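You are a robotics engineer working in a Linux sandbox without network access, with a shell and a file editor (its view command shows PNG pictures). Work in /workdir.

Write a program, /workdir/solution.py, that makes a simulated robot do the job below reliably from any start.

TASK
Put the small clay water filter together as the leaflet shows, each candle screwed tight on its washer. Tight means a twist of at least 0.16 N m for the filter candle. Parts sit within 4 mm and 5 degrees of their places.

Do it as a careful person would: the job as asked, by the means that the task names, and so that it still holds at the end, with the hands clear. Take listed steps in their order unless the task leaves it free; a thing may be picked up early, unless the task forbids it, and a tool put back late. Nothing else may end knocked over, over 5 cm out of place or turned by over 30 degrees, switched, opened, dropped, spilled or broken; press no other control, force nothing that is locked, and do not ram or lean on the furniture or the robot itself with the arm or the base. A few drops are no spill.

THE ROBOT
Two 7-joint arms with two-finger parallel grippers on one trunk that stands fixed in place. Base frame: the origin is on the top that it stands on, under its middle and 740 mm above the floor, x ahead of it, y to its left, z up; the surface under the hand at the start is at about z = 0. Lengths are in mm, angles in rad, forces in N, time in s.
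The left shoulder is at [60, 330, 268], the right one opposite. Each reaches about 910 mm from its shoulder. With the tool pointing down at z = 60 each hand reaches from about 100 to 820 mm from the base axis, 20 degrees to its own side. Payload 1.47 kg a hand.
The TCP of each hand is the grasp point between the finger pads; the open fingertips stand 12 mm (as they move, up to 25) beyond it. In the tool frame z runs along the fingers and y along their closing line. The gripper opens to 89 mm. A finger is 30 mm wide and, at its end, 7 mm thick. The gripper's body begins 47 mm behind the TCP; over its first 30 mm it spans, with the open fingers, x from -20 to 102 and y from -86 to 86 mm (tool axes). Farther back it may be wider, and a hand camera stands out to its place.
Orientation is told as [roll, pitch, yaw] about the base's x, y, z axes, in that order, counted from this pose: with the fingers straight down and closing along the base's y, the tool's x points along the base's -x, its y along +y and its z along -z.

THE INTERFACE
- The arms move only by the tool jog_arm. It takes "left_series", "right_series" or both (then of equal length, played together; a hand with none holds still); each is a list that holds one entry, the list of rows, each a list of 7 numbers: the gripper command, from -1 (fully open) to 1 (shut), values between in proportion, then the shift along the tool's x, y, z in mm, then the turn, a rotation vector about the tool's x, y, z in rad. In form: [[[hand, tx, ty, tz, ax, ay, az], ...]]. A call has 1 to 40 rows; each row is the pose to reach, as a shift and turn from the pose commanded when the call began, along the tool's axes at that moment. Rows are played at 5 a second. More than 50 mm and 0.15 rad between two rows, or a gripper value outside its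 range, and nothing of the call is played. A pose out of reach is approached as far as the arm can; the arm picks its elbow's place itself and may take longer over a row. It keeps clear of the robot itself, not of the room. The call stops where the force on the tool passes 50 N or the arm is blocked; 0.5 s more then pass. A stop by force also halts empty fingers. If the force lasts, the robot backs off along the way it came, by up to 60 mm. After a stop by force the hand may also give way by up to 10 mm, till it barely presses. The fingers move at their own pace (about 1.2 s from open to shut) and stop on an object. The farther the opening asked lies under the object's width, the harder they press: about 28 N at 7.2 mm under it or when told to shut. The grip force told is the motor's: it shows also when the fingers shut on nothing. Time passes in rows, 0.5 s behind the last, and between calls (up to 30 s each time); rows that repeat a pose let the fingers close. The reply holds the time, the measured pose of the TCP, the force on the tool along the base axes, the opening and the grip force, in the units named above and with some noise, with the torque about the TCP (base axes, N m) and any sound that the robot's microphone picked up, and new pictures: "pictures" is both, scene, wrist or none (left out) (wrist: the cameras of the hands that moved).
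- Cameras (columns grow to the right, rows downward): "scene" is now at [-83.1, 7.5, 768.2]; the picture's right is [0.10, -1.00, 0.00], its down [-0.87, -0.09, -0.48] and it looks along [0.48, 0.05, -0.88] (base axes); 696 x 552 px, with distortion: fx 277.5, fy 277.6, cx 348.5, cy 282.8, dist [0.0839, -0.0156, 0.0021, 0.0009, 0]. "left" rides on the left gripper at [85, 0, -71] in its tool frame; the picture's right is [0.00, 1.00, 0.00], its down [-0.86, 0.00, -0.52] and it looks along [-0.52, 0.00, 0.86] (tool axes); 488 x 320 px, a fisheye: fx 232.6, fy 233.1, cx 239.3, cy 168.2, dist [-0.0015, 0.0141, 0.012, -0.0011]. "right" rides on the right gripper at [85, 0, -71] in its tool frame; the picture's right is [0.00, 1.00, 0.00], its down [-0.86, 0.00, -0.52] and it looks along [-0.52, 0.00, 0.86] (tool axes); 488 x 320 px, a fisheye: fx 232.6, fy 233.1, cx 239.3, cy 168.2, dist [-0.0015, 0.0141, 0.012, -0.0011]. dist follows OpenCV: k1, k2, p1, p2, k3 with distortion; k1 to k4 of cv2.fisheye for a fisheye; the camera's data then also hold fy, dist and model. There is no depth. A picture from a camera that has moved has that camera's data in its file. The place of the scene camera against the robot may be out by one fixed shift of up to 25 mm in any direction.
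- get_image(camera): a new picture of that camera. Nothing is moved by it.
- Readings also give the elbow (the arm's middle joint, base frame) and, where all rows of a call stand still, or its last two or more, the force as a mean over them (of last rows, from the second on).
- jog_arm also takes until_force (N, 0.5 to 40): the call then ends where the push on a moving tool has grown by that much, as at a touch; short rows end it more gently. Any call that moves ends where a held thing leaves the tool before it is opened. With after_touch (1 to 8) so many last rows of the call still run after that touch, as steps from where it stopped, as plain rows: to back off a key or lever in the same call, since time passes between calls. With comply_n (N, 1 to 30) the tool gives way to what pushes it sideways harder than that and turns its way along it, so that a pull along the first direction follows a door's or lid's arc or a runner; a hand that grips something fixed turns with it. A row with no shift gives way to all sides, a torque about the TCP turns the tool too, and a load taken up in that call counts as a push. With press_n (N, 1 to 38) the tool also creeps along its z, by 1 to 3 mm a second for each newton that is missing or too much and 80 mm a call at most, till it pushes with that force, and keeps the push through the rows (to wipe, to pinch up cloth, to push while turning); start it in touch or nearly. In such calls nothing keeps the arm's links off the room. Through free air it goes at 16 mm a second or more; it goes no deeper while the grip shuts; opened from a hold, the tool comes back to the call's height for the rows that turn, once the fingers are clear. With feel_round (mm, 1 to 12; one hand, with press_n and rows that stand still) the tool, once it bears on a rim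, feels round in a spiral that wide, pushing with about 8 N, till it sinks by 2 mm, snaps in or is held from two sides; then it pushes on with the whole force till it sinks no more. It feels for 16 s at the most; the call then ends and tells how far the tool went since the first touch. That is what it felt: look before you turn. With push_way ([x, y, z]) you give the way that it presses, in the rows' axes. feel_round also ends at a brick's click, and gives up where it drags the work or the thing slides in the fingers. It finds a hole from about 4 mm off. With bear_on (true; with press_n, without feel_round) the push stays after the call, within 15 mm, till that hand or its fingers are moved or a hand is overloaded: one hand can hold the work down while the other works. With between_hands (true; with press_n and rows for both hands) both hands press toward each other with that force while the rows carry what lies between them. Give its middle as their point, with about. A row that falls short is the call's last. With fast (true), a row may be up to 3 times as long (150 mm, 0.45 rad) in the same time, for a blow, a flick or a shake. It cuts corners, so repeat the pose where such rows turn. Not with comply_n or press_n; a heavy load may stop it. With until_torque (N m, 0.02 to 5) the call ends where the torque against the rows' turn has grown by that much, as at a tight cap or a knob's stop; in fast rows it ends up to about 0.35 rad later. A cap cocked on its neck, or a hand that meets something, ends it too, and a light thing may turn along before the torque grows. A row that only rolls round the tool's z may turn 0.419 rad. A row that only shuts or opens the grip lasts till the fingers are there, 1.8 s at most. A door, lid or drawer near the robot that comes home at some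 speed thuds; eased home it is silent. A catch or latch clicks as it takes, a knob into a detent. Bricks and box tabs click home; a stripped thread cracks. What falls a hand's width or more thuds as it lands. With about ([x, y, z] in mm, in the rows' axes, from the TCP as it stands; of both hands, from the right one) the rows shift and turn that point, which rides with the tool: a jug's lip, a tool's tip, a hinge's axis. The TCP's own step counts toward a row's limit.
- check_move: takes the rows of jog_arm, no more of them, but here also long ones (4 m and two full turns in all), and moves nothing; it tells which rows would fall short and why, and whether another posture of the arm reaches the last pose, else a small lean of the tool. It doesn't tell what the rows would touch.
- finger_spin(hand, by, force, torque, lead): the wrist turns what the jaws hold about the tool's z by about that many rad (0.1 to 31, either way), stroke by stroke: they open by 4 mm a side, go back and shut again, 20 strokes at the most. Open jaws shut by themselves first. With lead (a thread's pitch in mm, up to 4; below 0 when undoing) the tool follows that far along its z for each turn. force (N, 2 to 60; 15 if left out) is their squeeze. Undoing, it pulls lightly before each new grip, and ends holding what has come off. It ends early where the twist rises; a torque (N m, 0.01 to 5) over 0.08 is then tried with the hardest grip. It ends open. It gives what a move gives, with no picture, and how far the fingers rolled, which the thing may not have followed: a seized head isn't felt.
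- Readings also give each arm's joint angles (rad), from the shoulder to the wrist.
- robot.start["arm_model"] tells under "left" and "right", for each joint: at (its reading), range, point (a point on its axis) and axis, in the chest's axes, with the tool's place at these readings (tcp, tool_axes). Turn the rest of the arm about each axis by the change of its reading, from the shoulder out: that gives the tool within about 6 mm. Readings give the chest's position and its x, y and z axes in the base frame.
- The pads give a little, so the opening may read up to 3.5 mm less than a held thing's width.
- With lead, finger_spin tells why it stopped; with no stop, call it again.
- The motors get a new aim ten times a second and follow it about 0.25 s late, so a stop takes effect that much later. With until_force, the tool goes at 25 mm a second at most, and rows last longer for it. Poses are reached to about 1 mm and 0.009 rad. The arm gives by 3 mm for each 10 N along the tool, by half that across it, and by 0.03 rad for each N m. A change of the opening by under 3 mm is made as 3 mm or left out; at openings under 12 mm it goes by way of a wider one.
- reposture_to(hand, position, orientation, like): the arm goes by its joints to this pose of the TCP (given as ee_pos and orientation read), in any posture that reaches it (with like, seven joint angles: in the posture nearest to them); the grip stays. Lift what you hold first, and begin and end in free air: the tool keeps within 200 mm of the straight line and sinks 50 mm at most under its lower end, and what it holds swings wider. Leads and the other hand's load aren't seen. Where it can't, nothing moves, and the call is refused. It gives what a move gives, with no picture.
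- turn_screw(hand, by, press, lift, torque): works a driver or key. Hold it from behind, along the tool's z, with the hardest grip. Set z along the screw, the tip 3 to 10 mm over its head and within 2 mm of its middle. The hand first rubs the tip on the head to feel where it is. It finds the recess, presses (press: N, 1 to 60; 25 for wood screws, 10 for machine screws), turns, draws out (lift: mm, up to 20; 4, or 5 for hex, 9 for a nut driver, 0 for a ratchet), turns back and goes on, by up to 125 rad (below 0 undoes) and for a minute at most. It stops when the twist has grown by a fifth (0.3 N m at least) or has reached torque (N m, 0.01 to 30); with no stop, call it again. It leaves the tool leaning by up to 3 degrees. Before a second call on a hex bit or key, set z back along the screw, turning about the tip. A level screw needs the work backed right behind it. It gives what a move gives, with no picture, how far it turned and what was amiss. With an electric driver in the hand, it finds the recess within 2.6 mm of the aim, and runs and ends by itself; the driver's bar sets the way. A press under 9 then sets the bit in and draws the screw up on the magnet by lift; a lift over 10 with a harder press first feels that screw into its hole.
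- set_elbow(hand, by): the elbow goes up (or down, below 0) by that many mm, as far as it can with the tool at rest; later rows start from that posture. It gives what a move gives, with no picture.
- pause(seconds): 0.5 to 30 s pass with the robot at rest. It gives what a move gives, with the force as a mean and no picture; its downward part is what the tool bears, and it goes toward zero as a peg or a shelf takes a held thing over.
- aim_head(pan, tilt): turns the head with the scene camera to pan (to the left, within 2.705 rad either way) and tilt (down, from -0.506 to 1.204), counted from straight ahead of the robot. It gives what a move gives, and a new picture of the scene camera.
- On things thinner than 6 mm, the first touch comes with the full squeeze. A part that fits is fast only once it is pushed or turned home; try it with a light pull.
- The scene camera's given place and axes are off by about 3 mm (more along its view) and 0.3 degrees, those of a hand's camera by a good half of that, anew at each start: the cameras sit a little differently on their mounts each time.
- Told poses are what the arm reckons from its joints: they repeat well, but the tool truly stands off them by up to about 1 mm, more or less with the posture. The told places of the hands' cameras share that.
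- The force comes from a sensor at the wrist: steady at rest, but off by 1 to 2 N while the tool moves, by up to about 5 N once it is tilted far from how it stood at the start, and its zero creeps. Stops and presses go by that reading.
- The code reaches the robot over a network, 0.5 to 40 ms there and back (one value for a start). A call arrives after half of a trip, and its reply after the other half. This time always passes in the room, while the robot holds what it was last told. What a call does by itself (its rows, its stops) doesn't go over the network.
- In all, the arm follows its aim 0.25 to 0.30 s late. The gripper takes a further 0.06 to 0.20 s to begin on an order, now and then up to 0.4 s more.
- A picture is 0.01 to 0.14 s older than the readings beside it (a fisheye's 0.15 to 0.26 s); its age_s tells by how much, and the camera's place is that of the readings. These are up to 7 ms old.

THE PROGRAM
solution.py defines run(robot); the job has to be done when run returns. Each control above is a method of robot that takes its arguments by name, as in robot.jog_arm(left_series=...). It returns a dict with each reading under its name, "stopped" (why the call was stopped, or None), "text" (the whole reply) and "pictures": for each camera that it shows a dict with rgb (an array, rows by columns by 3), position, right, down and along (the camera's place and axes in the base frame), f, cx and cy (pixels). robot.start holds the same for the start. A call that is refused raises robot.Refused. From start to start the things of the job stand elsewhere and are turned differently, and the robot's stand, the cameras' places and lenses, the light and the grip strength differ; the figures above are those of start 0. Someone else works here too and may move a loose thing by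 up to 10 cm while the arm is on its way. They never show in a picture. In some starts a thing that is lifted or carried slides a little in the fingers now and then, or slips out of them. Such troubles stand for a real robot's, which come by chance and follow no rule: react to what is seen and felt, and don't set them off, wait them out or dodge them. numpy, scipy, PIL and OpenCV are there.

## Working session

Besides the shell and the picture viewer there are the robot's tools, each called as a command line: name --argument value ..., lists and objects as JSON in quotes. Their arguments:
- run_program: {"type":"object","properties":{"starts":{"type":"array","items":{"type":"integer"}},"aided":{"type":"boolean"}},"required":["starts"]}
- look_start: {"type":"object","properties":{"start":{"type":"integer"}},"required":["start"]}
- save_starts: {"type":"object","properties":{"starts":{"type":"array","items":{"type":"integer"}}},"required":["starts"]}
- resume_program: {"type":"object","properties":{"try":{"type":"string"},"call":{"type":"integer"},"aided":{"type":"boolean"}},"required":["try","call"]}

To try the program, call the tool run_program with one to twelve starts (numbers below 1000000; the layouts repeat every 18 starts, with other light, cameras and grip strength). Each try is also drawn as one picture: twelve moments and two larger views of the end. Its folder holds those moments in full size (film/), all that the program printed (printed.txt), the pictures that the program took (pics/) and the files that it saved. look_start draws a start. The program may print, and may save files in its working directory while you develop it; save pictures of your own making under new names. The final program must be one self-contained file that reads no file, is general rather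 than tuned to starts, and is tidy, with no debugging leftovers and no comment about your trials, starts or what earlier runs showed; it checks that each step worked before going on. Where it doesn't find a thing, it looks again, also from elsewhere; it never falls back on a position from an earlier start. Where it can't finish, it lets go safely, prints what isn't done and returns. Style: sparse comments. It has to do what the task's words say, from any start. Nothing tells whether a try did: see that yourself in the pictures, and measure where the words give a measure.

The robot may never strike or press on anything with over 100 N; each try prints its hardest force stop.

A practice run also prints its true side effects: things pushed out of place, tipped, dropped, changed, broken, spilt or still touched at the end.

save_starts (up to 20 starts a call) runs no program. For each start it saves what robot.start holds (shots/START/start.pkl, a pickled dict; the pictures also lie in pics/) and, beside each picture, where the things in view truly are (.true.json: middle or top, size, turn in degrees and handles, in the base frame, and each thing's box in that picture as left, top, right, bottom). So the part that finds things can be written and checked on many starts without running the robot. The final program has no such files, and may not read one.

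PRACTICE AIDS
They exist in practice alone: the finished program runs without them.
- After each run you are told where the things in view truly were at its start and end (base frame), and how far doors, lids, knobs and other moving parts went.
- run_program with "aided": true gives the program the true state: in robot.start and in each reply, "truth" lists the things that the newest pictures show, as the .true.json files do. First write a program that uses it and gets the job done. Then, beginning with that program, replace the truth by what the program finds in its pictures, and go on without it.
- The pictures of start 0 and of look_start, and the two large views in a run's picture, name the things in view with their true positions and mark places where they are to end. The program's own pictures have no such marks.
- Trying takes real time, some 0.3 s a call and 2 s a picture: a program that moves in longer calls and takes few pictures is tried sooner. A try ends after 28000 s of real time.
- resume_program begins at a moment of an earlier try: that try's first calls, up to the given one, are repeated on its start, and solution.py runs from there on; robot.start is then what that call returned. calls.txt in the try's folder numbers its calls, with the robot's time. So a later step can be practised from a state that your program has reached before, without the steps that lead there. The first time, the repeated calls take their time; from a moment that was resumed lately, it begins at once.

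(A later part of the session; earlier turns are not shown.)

```bash
cd /workdir; cat > tmp/tr.py <<'E'
import json,pickle,sys
import numpy as np
def truth(s):
    T={}
    for c in ['scene','left','right']:
        for t in json.load(open(f'/workdir/shots/{s}/pics/000_{c}.true.json'))['things']:
            T[(t['name'],tuple(t.get('centre',t.get('top',[]))))]=t
    return list(T.values())
if __name__=='__main__':
  for s in range(18):
    d=pickle.load(open(f'/workdir/shots/{s}/start.pkl','rb'))
    print('==',s,d['left_ee_pos'],d['right_ee_pos'],d['left_orientation'],d['right_orientation'])
    for t in sorted(truth(s),key=lambda t:t['name']):
        if 'size' not in t: print('  ',t); continue
        if s>0 and t['name'] in('rubber washer',): continue
        print('  ',t['name'][:12],[int(v) for v in t['centre']],int(t['yaw']),t['tilt'], {k:v for k,v in t.items() if k not in('name','centre','size','yaw','tilt','foot_top_z','box')} or '',end=';')
    print()
E
python3 tmp/tr.py
```

```text
== 0 [379.0, 95.9, 360.7] [364.0, -145.0, 395.4] [0.002, -0.001, -0.002] [0.0, 0.0, 0.0]
   candle plate [117, -145, 27] 45 0 ;   clay lid [587, 127, 35] 45 0 ;   filter board [407, 46, 10] 45 0 ;   filter candl [771, 226, 34] 167 90 ;   filter candl [714, 191, 58] 45 0 ;   filter candl [434, 265, 34] 45 90 ;   lower clay p [393, 59, 85] 45 0 ;   rubber washe [197, -327, 21] 45 0 ;   rubber washe [236, -287, 21] 45 0 ;   rubber washe [276, -247, 21] 45 0 ;   sealing ring [325, -134, 23] 45 0 ;   upper clay p [597, 336, 71] 45 0 ;
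== 1 [360.7, 594.3, 334.4] [434.0, -330.2, 334.0] [0.0, 0.0, 0.002] [0.0, 0.002, -0.009]
   candle plate [117, -145, 27] 45 0 ;   clay lid [587, 127, 35] 45 0 ;   filter candl [740, 291, 34] -76 90 ;   filter candl [835, 286, 22] 50 90 ;   filter candl [240, 22, 34] -107 90 ;   filter leafl [421, 469, 133] 45 0 ;   sealing ring [325, -134, 23] 45 0 ;   upper clay p [598, 336, 71] 45 0 ;   {'name': 'yellow t-shirt', 'centre': [324.0, 660.0, 32.0], 'corners': [[359.0, 553.0, 4.0], [373.0, 777.0, 8.0], [285.0, 762.0, 2.0], [303.0, 540.0, 3.0]], 'top_z': 111.0, 'own_corners': [[383.0, 607.0, 1.0], [326.0, 653.0, 1.0], [358.0, 765.0, 1.0], [308.0, 567.0, 1.0]], 'lies_open': 0.2, 'neck': [280.0, 736.0, 5.0]}

== 2 [280.3, 664.5, 388.9] [459.6, -54.3, 342.0] [-0.002, 0.001, 0.0] [0.0, 0.0, 0.0]
   candle plate [435, -170, 27] 90 0 ;   clay lid [575, 355, 35] 90 0 ;   filter board [505, 170, 10] 90 0 ;   filter candl [615, 570, 58] 90 0 ;   filter candl [653, 654, 27] 166 100 ;   filter candl [273, 212, 23] 160 92 ;   filter leafl [230, 460, 133] 90 0 ;   lower clay p [486, 170, 85] 90 0 ;   sealing ring [575, -15, 23] 90 0 ;   upper clay p [485, 578, 71] -95 0 ;
== 3 [379.3, 94.3, 347.6] [433.9, -329.9, 348.0] [0.003, 0.002, -0.002] [0.0, 0.0, 0.0]
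   candle plate [117, -145, 27] 45 0 ;   clay lid [587, 127, 35] 45 0 ;   filter board [407, 46, 10] 45 0 ;   filter candl [748, 309, 34] -122 90 ;   filter candl [707, 207, 34] 69 90 ;   filter candl [480, 203, 34] -36 90 ;   filter leafl [414, 448, 133] 44 0 ;   lower clay p [393, 59, 85] 45 0 ;   sealing ring [325, -134, 23] 45 0 ;   upper clay p [598, 336, 71] 45 0 ;
== 4 [371.1, 123.5, 337.4] [434.0, -330.0, 337.9] [0.002, 0.0, -0.005] [0.002, 0.0, 0.0]
   candle plate [117, -145, 27] 45 0 ;   clay lid [587, 127, 35] 45 0 ;   filter board [407, 46, 10] 45 0 ;   filter candl [797, 211, 34] 33 90 ;   filter candl [765, 277, 34] 117 90 ;   filter candl [457, 199, 34] -123 90 ;   filter leafl [417, 445, 133] 45 0 ;   lower clay p [393, 59, 85] 45 0 ;   sealing ring [325, -134, 23] 45 0 ;   upper clay p [660, 408, 71] -47 0 ;
== 5 [371.4, 123.9, 320.5] [344.1, -187.6, 387.1] [0.0, 0.0, 0.0] [0.0, 0.0, -0.004]
   candle plate [117, -145, 27] 45 0 ;   clay lid [587, 127, 35] 45 0 ;   filter board [407, 46, 10] 45 0 ;   filter candl [709, 238, 34] 170 90 ;   filter candl [879, 347, 22] -106 90 ;   filter candl [414, 248, 34] -43 90 ;   filter leafl [423, 462, 133] 43 0 ;   lower clay p [393, 59, 85] 45 0 ;   sealing ring [325, -134, 23] 45 0 ;   upper clay p [598, 336, 71] 45 0 ;
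== 6 [376.2, 109.8, 310.7] [434.0, -329.9, 309.3] [0.004, -0.003, -0.004] [0.002, 0.002, -0.002]
   candle plate [117, -145, 27] 45 0 ;   clay lid [587, 127, 35] 45 0 ;   filter board [407, 46, 10] 45 0 ;   filter candl [687, 220, 34] 144 90 ;   filter candl [740, 171, 34] -47 90 ;   filter candl [201, 61, 34] 173 90 ;   filter leafl [417, 445, 133] 45 0 ;   lower clay p [393, 59, 85] 45 0 ;   sealing ring [325, -134, 23] 45 0 ;   upper clay p [728, 390, 68] -132 7 ;
== 7 [370.0, 582.0, 361.2] [549.6, -330.2, 357.0] [0.0, 0.004, -0.004] [0.0, 0.0, -0.002]
   candle plate [117, -145, 27] 45 0 ;   clay lid [587, 127, 35] 45 0 ;   filter candl [832, 305, 22] -89 90 ;   filter candl [732, 202, 34] -132 90 ;   filter candl [505, 246, 34] 27 90 ;   filter leafl [411, 445, 133] 45 0 ;   sealing ring [325, -134, 23] 45 0 ;   upper clay p [677, 377, 71] -138 0 ;   {'name': 'yellow t-shirt', 'centre': [324.0, 660.0, 32.0], 'corners': [[359.0, 553.0, 4.0], [373.0, 777.0, 8.0], [285.0, 762.0, 2.0], [303.0, 540.0, 3.0]], 'top_z': 111.0, 'own_corners': [[383.0, 607.0, 1.0], [326.0, 653.0, 1.0], [358.0, 765.0, 1.0], [308.0, 567.0, 1.0]], 'lies_open': 0.2, 'neck': [280.0, 736.0, 5.0]}

== 8 [382.6, 260.4, 314.8] [319.1, -33.4, 392.0] [0.0, 0.0, -0.002] [0.002, 0.0, -0.002]
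   candle plate [435, -170, 27] 90 0 ;   clay lid [575, 355, 35] 90 0 ;   filter board [505, 170, 10] 90 0 ;   filter candl [595, 536, 34] 41 90 ;   filter candl [580, 721, 22] -40 90 ;   filter candl [307, 167, 22] -11 90 ;   filter leafl [230, 460, 133] 90 0 ;   lower clay p [486, 170, 85] 90 0 ;   sealing ring [575, -15, 23] 90 0 ;   upper clay p [435, 510, 71] 90 0 ;
== 9 [366.9, 135.3, 366.1] [549.5, -330.2, 357.0] [0.002, 0.002, -0.001] [0.0, 0.0, 0.0]
   candle plate [117, -145, 27] 45 0 ;   clay lid [587, 127, 35] 45 0 ;   filter board [407, 46, 10] 45 0 ;   filter candl [848, 292, 22] -7 90 ;   filter candl [742, 201, 34] 90 90 ;   filter candl [464, 274, 34] 102 90 ;   filter leafl [418, 457, 133] 44 0 ;   lower clay p [393, 59, 85] 45 0 ;   sealing ring [325, -134, 23] 45 0 ;   upper clay p [598, 336, 71] 45 0 ;
== 10 [366.3, 282.8, 398.4] [384.2, -74.0, 403.7] [0.0, 0.0, 0.0] [0.0, 0.0, 0.0]
   candle plate [375, -174, 27] 70 0 ;   clay lid [575, 355, 35] 90 0 ;   filter board [505, 170, 10] 90 0 ;   filter candl [648, 518, 34] -129 90 ;   filter candl [558, 650, 27] 9 83 ;   filter candl [432, 329, 34] 23 90 ;   filter leafl [222, 481, 133] 91 0 ;   lower clay p [486, 170, 85] 90 0 ;   sealing ring [575, -15, 23] 90 0 ;   upper clay p [435, 510, 71] 90 0 ;
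== 11 [353.1, 603.0, 375.1] [549.7, -330.1, 357.0] [0.0, 0.001, 0.0] [0.0, 0.0, -0.002]
   candle plate [117, -145, 27] 45 0 ;   clay lid [587, 127, 35] 45 0 ;   filter candl [818, 237, 34] -85 90 ;   filter candl [766, 359, 22] 31 90 ;   filter candl [431, 226, 34] -146 90 ;   filter leafl [413, 446, 133] 44 0 ;   sealing ring [325, -134, 23] 45 0 ;   upper clay p [598, 336, 71] 45 0 ;   {'name': 'yellow t-shirt', 'centre': [324.0, 660.0, 32.0], 'corners': [[359.0, 553.0, 4.0], [373.0, 777.0, 8.0], [285.0, 762.0, 2.0], [303.0, 540.0, 3.0]], 'top_z': 111.0, 'own_corners': [[383.0, 607.0, 1.0], [326.0, 653.0, 1.0], [358.0, 765.0, 1.0], [308.0, 567.0, 1.0]], 'lies_open': 0.2, 'neck': [280.0, 736.0, 5.0]}

== 12 [424.6, 184.0, 313.1] [549.6, -329.8, 312.5] [-0.002, -0.002, 0.0] [0.002, 0.0, 0.0]
   candle plate [117, -145, 27] 45 0 ;   clay lid [587, 127, 35] 45 0 ;   filter board [407, 46, 10] 45 0 ;   filter candl [806, 217, 34] 21 90 ;   filter candl [738, 154, 34] 18 90 ;   filter candl [434, 212, 34] -36 90 ;   filter leafl [441, 478, 133] 45 0 ;   lower clay p [393, 59, 85] 45 0 ;   sealing ring [325, -134, 23] 45 0 ;   upper clay p [664, 333, 71] -124 0 ;
== 13 [320.2, 225.8, 363.5] [549.9, -330.3, 357.0] [0.0, -0.002, 0.0] [0.0, 0.0, -0.002]
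   candle plate [435, -170, 27] 90 0 ;   clay lid [575, 355, 35] 90 0 ;   filter board [505, 170, 10] 90 0 ;   filter candl [596, 601, 34] -53 89 ;   filter candl [529, 637, 28] 176 102 ;   filter candl [411, 304, 34] 14 90 ;   filter leafl [224, 455, 133] 89 0 ;   lower clay p [486, 170, 85] 90 0 ;   sealing ring [575, -15, 23] 90 0 ;   upper clay p [435, 510, 71] 90 0 ;
== 14 [383.7, 258.9, 335.1] [549.7, -329.9, 335.2] [-0.004, 0.002, 0.002] [0.002, -0.002, 0.0]
   candle plate [435, -170, 27] 90 0 ;   clay lid [575, 355, 35] 90 0 ;   filter board [505, 170, 10] 90 0 ;   filter candl [641, 742, 22] -74 90 ;   filter candl [660, 478, 34] 179 90 ;   filter candl [425, 383, 34] 144 90 ;   filter leafl [223, 445, 133] 89 0 ;   lower clay p [486, 170, 85] 90 0 ;   sealing ring [575, -15, 23] 90 0 ;   upper clay p [474, 562, 71] 160 0 ;
== 15 [364.1, 143.9, 388.4] [327.0, -329.4, 357.5] [0.0, 0.0, 0.0] [0.002, -0.001, 0.0]
   candle plate [117, -145, 27] 45 0 ;   clay lid [587, 127, 35] 45 0 ;   filter board [407, 46, 10] 45 0 ;   filter candl [803, 256, 34] -169 90 ;   filter candl [703, 258, 34] 132 90 ;   filter candl [429, 217, 34] 131 90 ;   filter leafl [428, 466, 133] 45 0 ;   lower clay p [393, 59, 85] 45 0 ;   sealing ring [325, -134, 23] 45 0 ;   upper clay p [598, 336, 71] 45 0 ;
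== 16 [372.1, 275.5, 364.9] [319.1, -28.4, 381.9] [0.0, 0.0, 0.0] [0.0, 0.0, -0.002]
   candle plate [385, -161, 27] -7 0 ;   clay lid [575, 355, 35] 90 0 ;   filter board [505, 170, 10] 90 0 ;   filter candl [628, 665, 22] -143 90 ;   filter candl [569, 572, 34] -124 90 ;   filter candl [423, 328, 34] -1 90 ;   filter leafl [230, 460, 133] 90 0 ;   lower clay p [486, 170, 85] 90 0 ;   sealing ring [575, -15, 23] 90 0 ;   upper clay p [435, 510, 71] 90 0 ;
== 17 [360.0, 290.5, 320.4] [380.3, -92.9, 411.3] [0.005, 0.0, -0.005] [0.0, 0.0, 0.0]
   candle plate [435, -170, 27] 90 0 ;   clay lid [575, 355, 35] 90 0 ;   filter board [505, 170, 10] 90 0 ;   filter candl [640, 565, 34] -136 90 ;   filter candl [567, 608, 34] -49 90 ;   filter candl [411, 314, 34] -31 90 ;   filter leafl [221, 441, 133] 91 0 ;   lower clay p [486, 170, 85] 90 0 ;   sealing ring [575, -15, 23] 90 0 ;   upper clay p [435, 510, 71] 90 0 ;
```

```bash
cd /workdir; mkdir -p dev; cat > dev/base.py <<'E'
import numpy as np, cv2, pickle, time
from scipy.spatial.transform import Rotation as Rot
R0=np.diag([-1.,1,-1])
def rpy2R(o): return Rot.from_euler('xyz',o).as_matrix()@R0
def R2rpy(R): return Rot.from_matrix(R@R0).as_euler('xyz')
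def Rdown(yaw,pitch=0,roll=0): return rpy2R(np.radians([roll,pitch,yaw]))
class Bot:
    def __init__(s,robot):
        s.r=robot; s.last=robot.start; s.g={'left':-1,'right':-1}; s.n=0
    def pose(s,h): return np.array(s.last[h+'_ee_pos']),rpy2R(s.last[h+'_orientation'])
    def rows(s,h,p,R,g=None,v=45,w=0.14):
        p0,Ra=s.pose(h); R=Ra if R is None else R; p=p0 if p is None else p
        d=Ra.T@(np.array(p,float)-p0); rv=Rot.from_matrix(Ra.T@R).as_rotvec()
        n=max(1,int(np.ceil(max(np.linalg.norm(d)/v,np.linalg.norm(rv)/w))))
        if g is not None: s.g[h]=g
        return [[s.g[h],*map(float,d*i/n),*map(float,rv*i/n)] for i in range(1,n+1)]
    def move(s,h,p,R=None,g=None,v=45,w=0.14,hold=0,**k):
        rows=s.rows(h,p,R,g,v,w); rows+= [rows[-1]]*hold
        s.last=s.r.jog_arm(**{h+'_series':[rows]},**k)
        s.show(h); return s.last
    def show(s,h):
        L=s.last
        print(h,L['time_s'],L[h+'_ee_pos'],np.round(np.degrees(L[h+'_orientation']),1),'F',L[h+'_contact_force'],'M',L[h+'_moment'],'w',L[h+'_gripper_width'],L[h+'_grasp_force'],'q',L[h+'_joint angles'],L['stopped'])
    def pic(s,c,name):
        r=s.r.get_image(camera=c); p=r['pictures'][c]
        pickle.dump({'pic':p,'last':{k:v for k,v in s.last.items() if k!='pictures'},'truth':r.get('truth')},open(f'{name}.pkl','wb'))
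        return p
E
cat dev/base.py > solution.py; cat >> solution.py <<'E'
def run(robot):
    b=Bot(robot)
    print(robot.start.get('truth'))
    b.move('left',[520,330,330],Rdown(135,-20))
    b.move('left',[480,380,260],Rdown(135,-35),hold=2)
    b.pic('left','a1')
    b.move('left',[430,400,230],Rdown(135,-35),hold=2)
    b.pic('left','a2')
    print(b.last['text'])
E
```

```text
(no output)
```

run_program --starts '[3]' --aided true

```text
start 3: the program ran to its end; ended at 7 s after 5 calls; force stops 0; side effects: none; picture: runs/002_start3/film.png
truly, at the start (base frame, mm): candle plate middle [117.0, -145.0, 27.0], turned 45.0 degrees; rubber washer middle [197.0, -327.0, 21.0], turned 45.0 degrees; rubber washer middle [236.0, -287.0, 21.0], turned 45.0 degrees; rubber washer middle [276.0, -247.0, 21.0], turned 45.0 degrees; sealing ring middle [325.0, -134.0, 23.0], turned 45.0 degrees; upper clay pot middle [598.0, 336.0, 71.0], turned 45.0 degrees; clay lid middle [587.0, 127.0, 35.0], turned 45.0 degrees; filter candle middle [748.0, 309.0, 34.0], turned -122.0 degrees; filter candle middle [707.0, 207.0, 34.0], turned 69.0 degrees; filter candle middle [480.0, 203.0, 34.0], turned -36.0 degrees; lower clay pot middle [393.0, 59.0, 85.0], turned 45.0 degrees; filter board middle [407.0, 46.0, 10.0], turned 45.0 degrees; filter leaflet middle [414.0, 448.0, 133.0], turned 44.0 degrees
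truly, at the end (base frame, mm): candle plate middle [117.0, -145.0, 27.0], turned 45.0 degrees; rubber washer middle [197.0, -327.0, 21.0], turned 45.0 degrees; rubber washer middle [236.0, -287.0, 21.0], turned 45.0 degrees; rubber washer middle [276.0, -247.0, 21.0], turned 45.0 degrees; sealing ring middle [325.0, -134.0, 23.0], turned 45.0 degrees; upper clay pot middle [598.0, 336.0, 71.0], turned 45.0 degrees; clay lid middle [587.0, 127.0, 35.0], turned 45.0 degrees; filter candle middle [748.0, 309.0, 34.0], turned -122.0 degrees; filter candle middle [707.0, 207.0, 34.0], turned 69.0 degrees; filter candle middle [480.0, 203.0, 34.0], turned -36.0 degrees; filter leaflet middle [414.0, 448.0, 133.0], turned 44.0 degrees; yellow t-shirt middle [324.0, 660.0, 32.0], its own corners (two of the hem, then the upper outer ends) [[383.0, 607.0, 1.0], [326.0, 653.0, 1.0], [358.0, 765.0, 1.0], [308.0, 567.0, 1.0]], the middle of its top edge [280.0, 736.0, 5.0], 20% lying open; lower clay pot middle [393.0, 59.0, 85.0], turned 45.0 degrees; filter board middle [407.0, 46.0, 10.0], turned 45.0 degrees
r clay pot', 'centre': [598.0, 336.0, 71.0], 'size': [172.0, 172.0, 118.0], 'yaw': 45.0, 'tilt': 0, 'foot_top_z': [12.0, 130.0]}, {'name': 'clay lid', 'centre': [587.0, 127.0, 35.0], 'size': [168.0, 168.0, 46.0], 'yaw': 45.0, 'tilt': 0, 'foot_top_z': [12.0, 58.0]}, {'name': 'filter candle', 'centre': [748.0, 309.0, 34.0], 'size': [45.0, 44.0, 91.0], 'yaw': -122.0, 'tilt': 90, 'foot_top_z': [12.0, 56.0]}, {'name': 'filter candle', 'centre': [707.0, 207.0, 34.0], 'size': [45.0, 44.0, 91.0], 'yaw': 69.0, 'tilt': 90, 'foot_top_z': [12.0, 56.0]}, {'name': 'filter candle', 'centre': [480.0, 203.0, 34.0], 'size': [45.0, 44.0, 91.0], 'yaw': -36.0, 'tilt': 90, 'foot_top_z': [12.0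, 56.0]}, {'name': 'lower clay pot', 'centre': [393.0, 59.0, 85.0], 'size': [176.0, 238.0, 145.0], 'yaw': 45.0, 'tilt': 0, 'foot_top_z': [12.0, 157.0]}, {'name': 'filter board', 'centre': [407.0, 46.0, 10.0], 'size': [880.0, 330.0, 20.0], 'yaw': 45.0, 'tilt': 0, 'foot_top_z': [0.0, 20.0]}, {'name': 'filter leaflet', 'centre': [414.0, 448.0, 133.0], 'size': [420.0, 193.0, 265.0], 'yaw': 44.0, 'tilt': 0, 'foot_top_z': [0.0, 265.0]}]
left 4.0 [519.3, 330.2, 330.4] [  0.  -20.2 135. ] F [-0.2, 0.1, 0.1] M [-0.03, -0.06, -0.01] w 88.8 0.1 q [0.396, 0.175, -0.312, 1.531, -0.175, 1.716, -0.705] None
left 5.6 [481.0, 380.2, 259.6] [-1.000e-01 -3.460e+01  1.352e+02] F [-0.2, 0.2, 0.2] M [-0.06, -0.08, -0.01] w 88.8 0.0 q [0.393, 0.199, -0.323, 1.745, -0.326, 1.674, -0.677] None
left 7.0 [429.2, 399.5, 230.0] [  0.3 -34.9 134.9] F [-0.1, 0.3, 0.0] M [-0.05, -0.06, 0.0] w 88.8 0.1 q [0.386, 0.044, -0.326, 2.014, -0.375, 1.567, -0.635] None
time_s: 7.0
left_ee_pos: [429.2, 399.5, 230.0]
left_orientation: [0.005, -0.609, 2.355]
left_contact_force: [-0.1, 0.3, 0.0]
left_mean force: [-0.21, 0.44, -0.14]
left_moment: [-0.05, -0.06, 0.0]
left_gripper_width: 88.8
left_grasp_force: 0.1
left_joint angles: [0.386, 0.044, -0.326, 2.014, -0.375, 1.567, -0.635]
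left_elbow: [124.1, 322.1, 559.1]
right_ee_pos: [433.9, -329.8, 347.9]
right_orientation: [0.0, 0.0, 0.0]
right_contact_force: [0.0, 0.1, 0.0]
right_mean force: [0.03, -0.01, -0.08]
right_moment: [-0.02, 0.01, 0.0]
right_gripper_width: 88.8
right_grasp_force: 0.0
right_joint angles: [-1.063, -0.562, 0.785, 2.03, 0.387, 1.534, 2.766]
right_elbow: [32.1, -202.8, 536.0]
left joints allow a turn about the tool's z of: [2.269, -3.665]
chest position: [-0.1, -0.1, 267.9]
chest axes: [[1.0, 0.0, 0.0], [0.0, 1.0, 0.0], [0.0, 0.0, 1.0]]
head pan, tilt: [0.03, 1.07]
```

```bash
cd /workdir; ls -R runs/002_start3 | head -40; cat runs/002_start3/calls.txt; python3 -c "
from PIL import Image
import glob
fs=sorted(glob.glob('runs/002_start3/pics/*.png'));print(fs)
W=Image.new('RGB',(488*4,320*2))
import pickle
for i,n in enumerate(['a1','a2']):
    d=pickle.load(open(glob.glob('runs/002_start3/**/'+n+'.pkl',recursive=True)[0],'rb'))
    W.paste(Image.fromarray(d['pic']['rgb']).resize((976,640),Image.LANCZOS),(i*976,0))
W.save('tmp/v.png')
"
```

```text
runs/002_start3:
a1.pkl
a2.pkl
calls.txt
film
film.png
pics
printed.txt
solution.py

runs/002_start3/film:
00_0s.png
01_0s.png
02_0s.png
03_6s.png
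04_6s.png
05_6s.png
06_6s.png
07_6s.png
08_6s.png
09_7s.png
10_7s.png
11_7s.png

runs/002_start3/pics:
000_left.json
000_left.png
000_right.json
000_right.png
000_scene.json
000_scene.png
004_left.json
004_left.png
006_left.json
006_left.png
1 4.0 s jog_arm
2 5.6 s jog_arm
3 5.6 s get_image
4 7.0 s jog_arm
5 7.0 s get_image
['runs/002_start3/pics/000_left.png', 'runs/002_start3/pics/000_right.png', 'runs/002_start3/pics/000_scene.png', 'runs/002_start3/pics/004_left.png', 'runs/002_start3/pics/006_left.png']
```

View /workdir/tmp/v.png

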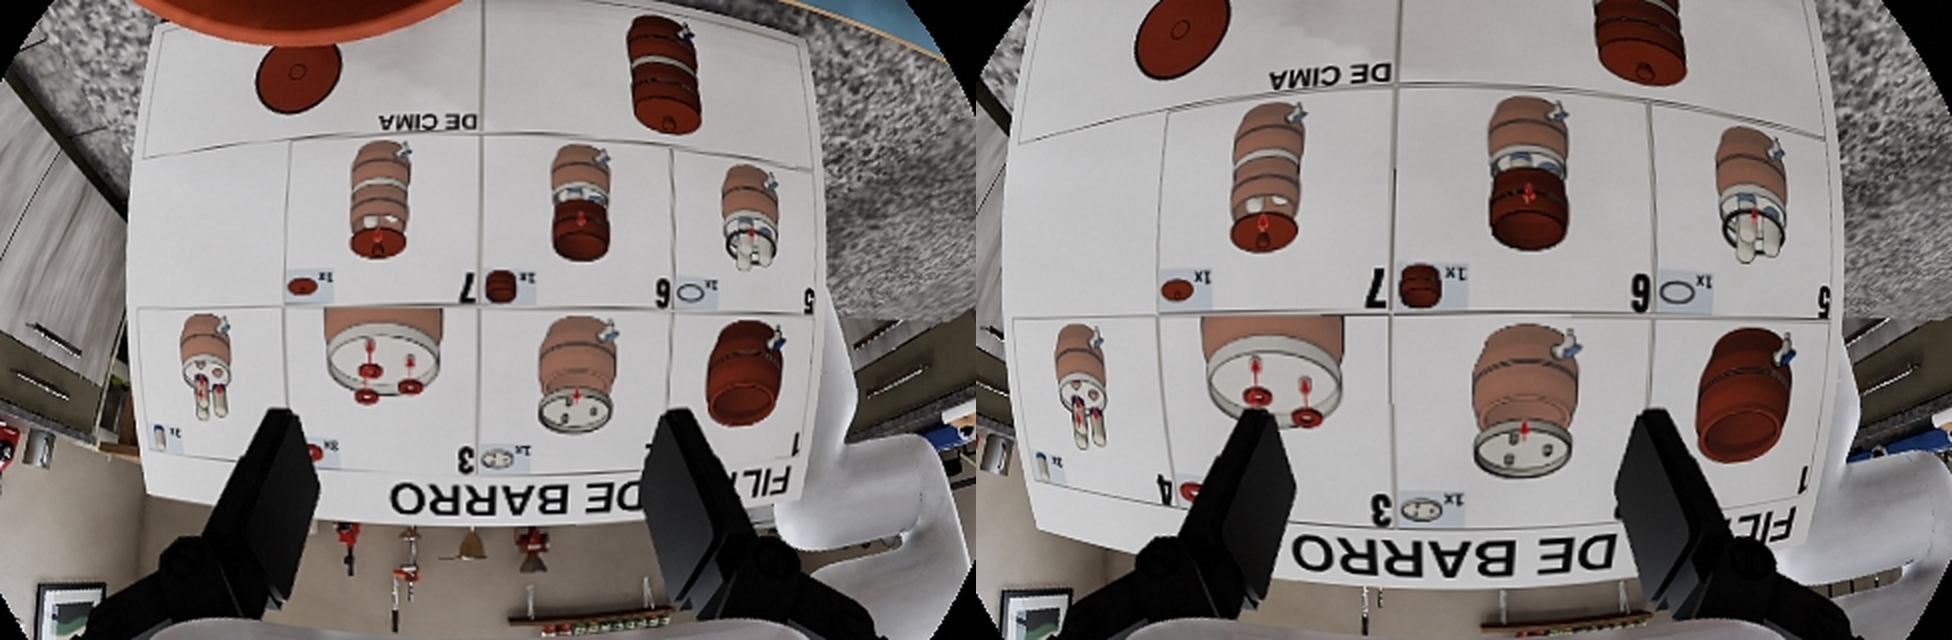

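```bash
cd /workdir; python3 -c "
from PIL import Image
import pickle
d=pickle.load(open('runs/002_start3/a1.pkl','rb'))
Image.fromarray(d['pic']['rgb']).rotate(180).crop((60,40,440,320)).resize((1520,1120),Image.LANCZOS).save('tmp/v.png')
"
```

```text
(no output)
```

View /workdir/tmp/v.png

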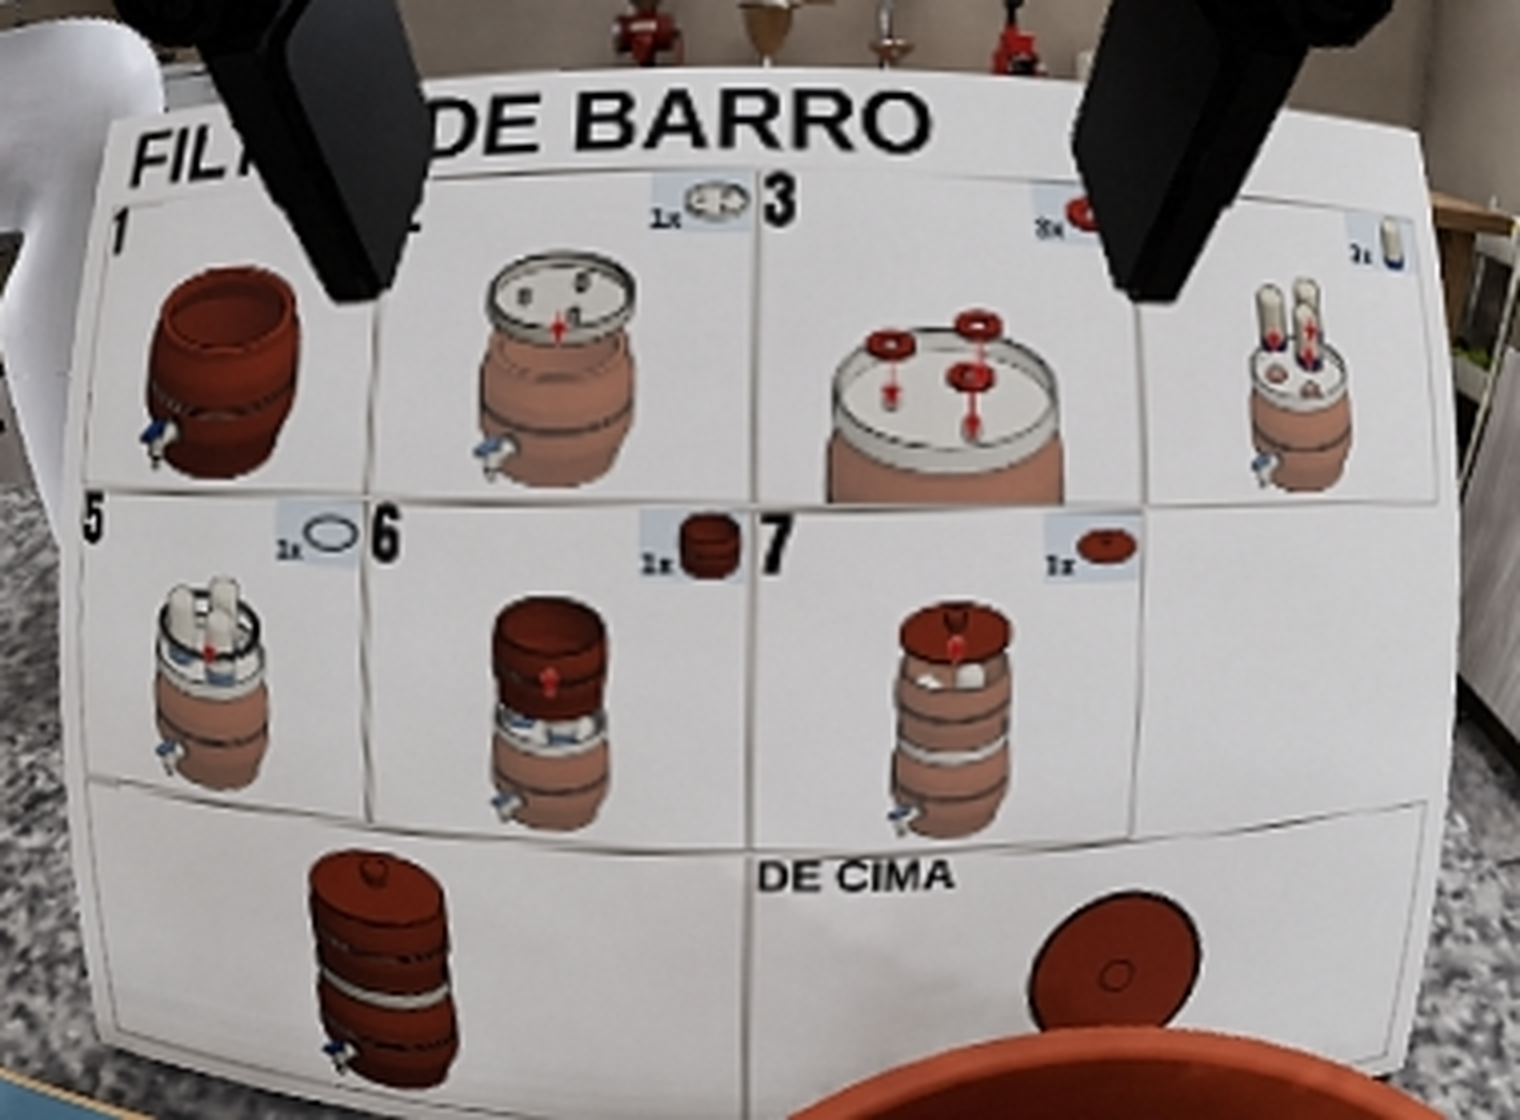

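View /workdir/runs/002_start3/film.png

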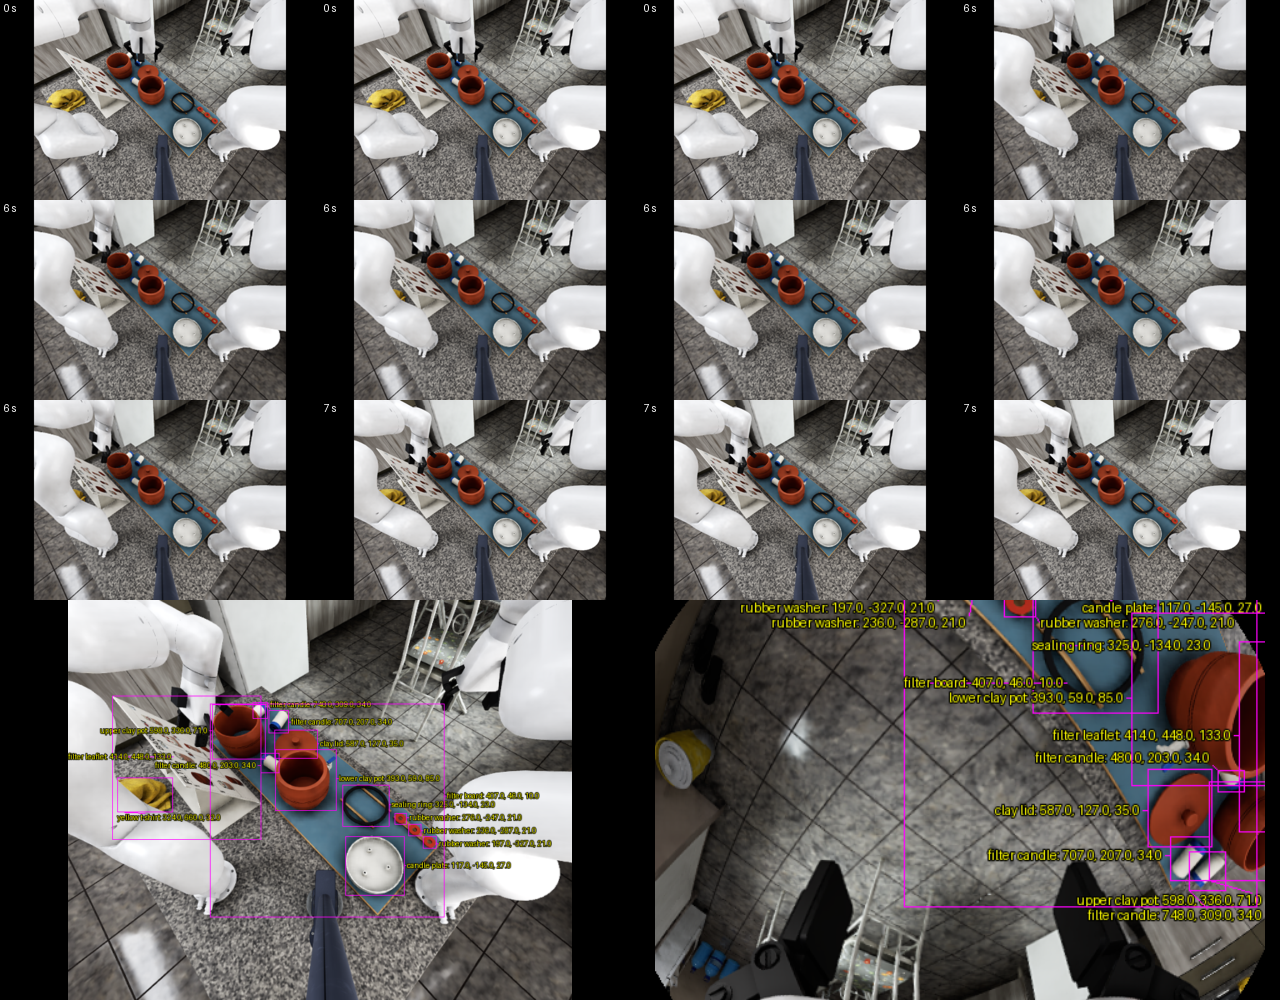

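```bash
cd /workdir; cat >> dev/base.py <<'E'
CAM=np.array([85.,0,-71]); CAL=np.array([-0.517,0,0.856])
def view(b,h,target,dist,yaw,pitch,name):
    R=Rdown(yaw,pitch)
    p=np.array(target,float)-R@(CAM+CAL*dist+np.array([0.856,0,0.517])*dist*0.25)
    b.move(h,p,R,hold=2); b.pic(h,name)
E
cat dev/base.py > solution.py; cat >> solution.py <<'E'
def run(robot):
    b=Bot(robot)
    view(b,'right',[435,-170,25],220,0,20,'plate1')
    view(b,'right',[435,-170,25],200,0,-10,'plate2')
    view(b,'right',[575,-15,25],220,0,20,'ring1')
    view(b,'right',[600,-170,25],180,0,10,'wash1')
    view(b,'right',[600,-170,25],170,-30,-20,'wash2')
    b.move('right',[450,-100,330],Rdown(0))
    view(b,'right',[470,170,150],220,70,20,'pot1')
    view(b,'right',[470,170,100],260,90,-30,'pot2')
    b.move('right',[400,-200,350],Rdown(0))
    view(b,'left',[435,510,130],220,0,20,'up1')
    view(b,'left',[575,355,40],230,0,10,'lid1')
    view(b,'left',[600,585,40],220,0,10,'cand1')
    view(b,'left',[600,585,40],220,-60,0,'cand2')
    b.move('left',[500,400,300],Rdown(0))
    view(b,'left',[411,314,40],260,0,20,'cand3')
E
cat > tmp/mont.py <<'E'
import sys,pickle,glob
from PIL import Image, ImageDraw
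def load(f):
    if f.endswith('.pkl'): return Image.fromarray(pickle.load(open(f,'rb'))['pic']['rgb'])
    return Image.open(f).convert('RGB')
cols=int(sys.argv[1]); sc=float(sys.argv[2]); fs=sys.argv[3:]
ims=[load(f) for f in fs]
w=int(max(i.width for i in ims)*sc);h=int(max(i.height for i in ims)*sc)
W=Image.new('RGB',(w*cols,h*((len(ims)+cols-1)//cols)))
for k,(i,f) in enumerate(zip(ims,fs)):
    W.paste(i.resize((int(i.width*sc),int(i.height*sc)),Image.LANCZOS),((k%cols)*w,(k//cols)*h))
    ImageDraw.Draw(W).text(((k%cols)*w+3,(k//cols)*h+3),f.split('/')[-1],fill=(255,255,0))
W.save('/workdir/tmp/v.png')
E
```

```text
(no output)
```

run_program --starts '[17]' --aided true

```text
start 17: the program ran to its end; ended at 30 s after 27 calls; force stops 0; side effects: none; picture: runs/003_start17/film.png
truly, at the start (base frame, mm): candle plate middle [435.0, -170.0, 27.0], turned 90.0 degrees; rubber washer middle [620.0, -242.0, 21.0], turned 90.0 degrees; rubber washer middle [620.0, -186.0, 21.0], turned 90.0 degrees; rubber washer middle [620.0, -130.0, 21.0], turned 90.0 degrees; sealing ring middle [575.0, -15.0, 23.0], turned 90.0 degrees; upper clay pot middle [435.0, 510.0, 71.0], turned 90.0 degrees; clay lid middle [575.0, 355.0, 35.0], turned 90.0 degrees; filter candle middle [640.0, 565.0, 34.0], turned -136.0 degrees; filter candle middle [567.0, 608.0, 34.0], turned -49.0 degrees; filter candle middle [411.0, 314.0, 34.0], turned -31.0 degrees; lower clay pot middle [486.0, 170.0, 85.0], turned 90.0 degrees; filter leaflet middle [221.0, 441.0, 133.0], turned 91.0 degrees; filter board middle [505.0, 170.0, 10.0], turned 90.0 degrees
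truly, at the end (base frame, mm): candle plate middle [435.0, -170.0, 27.0], turned 90.0 degrees; rubber washer middle [620.0, -242.0, 21.0], turned 90.0 degrees; rubber washer middle [620.0, -186.0, 21.0], turned 90.0 degrees; rubber washer middle [620.0, -130.0, 21.0], turned 90.0 degrees; sealing ring middle [575.0, -15.0, 23.0], turned 90.0 degrees; upper clay pot middle [435.0, 510.0, 71.0], turned 90.0 degrees; clay lid middle [575.0, 355.0, 35.0], turned 90.0 degrees; filter candle middle [640.0, 565.0, 34.0], turned -136.0 degrees; filter candle middle [567.0, 608.0, 34.0], turned -49.0 degrees; filter candle middle [411.0, 314.0, 34.0], turned -31.0 degrees; lower clay pot middle [486.0, 170.0, 85.0], turned 90.0 degrees; filter board middle [505.0, 170.0, 10.0], turned 90.0 degrees; filter leaflet middle [222.0, 441.0, 133.0], turned 91.0 degrees
e
right 4.1 [436.8, -169.8, 153.5] [-0.3 -9.9 -0.1] F [0.2, -0.1, -0.1] M [0.01, 0.02, 0.0] w 88.8 0.1 q [0.702, -0.201, -0.272, 2.524, -0.211, 0.667, -2.552] None
right 6.3 [623.1, -27.0, 155.9] [ 0.2 17.5  0.4] F [-0.1, -0.1, 0.0] M [0.01, -0.02, 0.0] w 88.8 0.2 q [0.476, 1.143, -0.157, 0.452, 0.267, 1.831, -2.724] None
right 8.2 [648.9, -170.6, 124.8] [0.  9.9 0. ] F [-0.1, 0.1, -0.1] M [0.0, -0.01, 0.0] w 88.8 0.0 q [0.398, 0.731, -0.223, 1.279, 0.192, 1.318, -2.988] None
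right 10.4 [598.8, -169.2, 127.9] [ -0.1 -20.1 -29.8] F [0.0, -0.2, -0.2] M [0.03, 0.0, 0.01] w 88.8 0.1 q [0.84, 0.333, -0.508, 2.054, -0.206, 0.579, -2.087] None
right 12.1 [450.0, -100.2, 329.2] [ 0.  -0.3 -0.1] F [0.0, 0.0, -0.3] M [0.02, -0.01, 0.0] w 88.8 0.1 q [0.894, -0.099, -0.34, 1.855, -0.037, 1.377, -2.578] None
right 14.2 [476.1, 104.4, 299.0] [-3.  12.4 42.3] F [0.2, 0.0, -0.3] M [0.0, 0.03, 0.0] w 88.8 0.0 q [0.82, 0.951, 0.01, 0.367, -0.045, 2.044, -3.074] None
right 16.5 [472.6, 85.0, 270.9] [  2.7 -22.4  79.9] F [-0.2, -0.3, -0.2] M [0.06, -0.04, -0.01] w 88.8 0.1 q [-0.227, 1.639, 2.161, 1.717, -1.538, 1.772, -3.065] None
right 19.3 [398.2, -198.8, 350.5] [-0.2 -0.2 -0.2] F [-0.5, -0.1, 0.0] M [0.03, -0.06, 0.0] w 88.8 0.2 q [-0.778, 1.414, 2.402, 1.941, -1.025, 2.248, -1.714] None
left 21.4 [502.2, 510.5, 261.1] [ 0.  20.   0.1] F [0.2, 0.2, -0.1] M [-0.03, 0.01, 0.02] w 88.8 0.0 q [1.876, -0.668, -1.808, 1.508, -0.621, 1.822, -3.06] None
left 23.4 [616.2, 354.5, 190.0] [ 0.2 10.  -0.1] F [-0.1, 0.1, -0.4] M [-0.02, 0.0, 0.01] w 88.8 0.2 q [2.279, -0.885, -1.857, 1.447, -0.778, 1.592, -2.717] None
left 25.4 [642.2, 556.8, 182.3] [-0.7  9.8 -0.8] F [-0.1, -0.5, -0.2] M [0.06, -0.02, 0.0] w 88.8 0.2 q [2.22, -1.23, -1.616, 0.984, -1.236, 1.89, -3.068] stopped in row 7 (left hand): the arm was blocked (upper arm on something outside); the commanded pose is now the measured one
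left 26.2 [642.5, 556.3, 186.8] [-0.1  9.3 -1.2] F [-0.2, 0.0, -0.3] M [0.0, -0.02, 0.0] w 88.8 0.0 q [2.215, -1.251, -1.56, 0.995, -1.29, 1.913, -3.065] stopped in row 2 (left hand): the arm was blocked (upper arm on something outside); the commanded pose is now the measured one
left 28.0 [499.2, 399.8, 299.9] [ 0.1 -0.1 -0.2] F [-0.2, -0.1, -0.1] M [0.01, -0.03, 0.01] w 88.8 0.2 q [1.712, -1.145, -1.093, 1.869, -1.004, 1.854, -2.517] None
left 29.5 [480.9, 313.8, 211.6] [ 0. 20.  0.] F [-0.1, 0.0, 0.0] M [0.01, -0.01, 0.0] w 88.8 0.2 q [2.011, -1.14, -1.368, 1.808, -0.857, 1.902, -2.351] None
```

```bash
cd /workdir; head -3 runs/003_start17/printed.txt; cd runs/003_start17; python3 ../../tmp/mont.py 2 2 plate1.pkl plate2.pkl wash1.pkl wash2.pkl ring1.pkl pot1.pkl; cp ../../tmp/v.png ../../tmp/v1.png;  python3 ../../tmp/mont.py 2 2 pot2.pkl up1.pkl lid1.pkl cand1.pkl cand2.pkl cand3.pkl
```

```text
right 2.4 [502.3, -170.2, 155.1] [ 0.1 20.  -0.1] F [-0.2, 0.0, 0.1] M [0.01, -0.04, 0.0] w 88.8 0.0 q [0.597, 0.356, -0.342, 1.785, 0.211, 1.367, -2.964] None
right 4.1 [436.8, -169.8, 153.5] [-0.3 -9.9 -0.1] F [0.2, -0.1, -0.1] M [0.01, 0.02, 0.0] w 88.8 0.1 q [0.702, -0.201, -0.272, 2.524, -0.211, 0.667, -2.552] None
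right 6.3 [623.1, -27.0, 155.9] [ 0.2 17.5  0.4] F [-0.1, -0.1, 0.0] M [0.01, -0.02, 0.0] w 88.8 0.2 q [0.476, 1.143, -0.157, 0.452, 0.267, 1.831, -2.724] None
```

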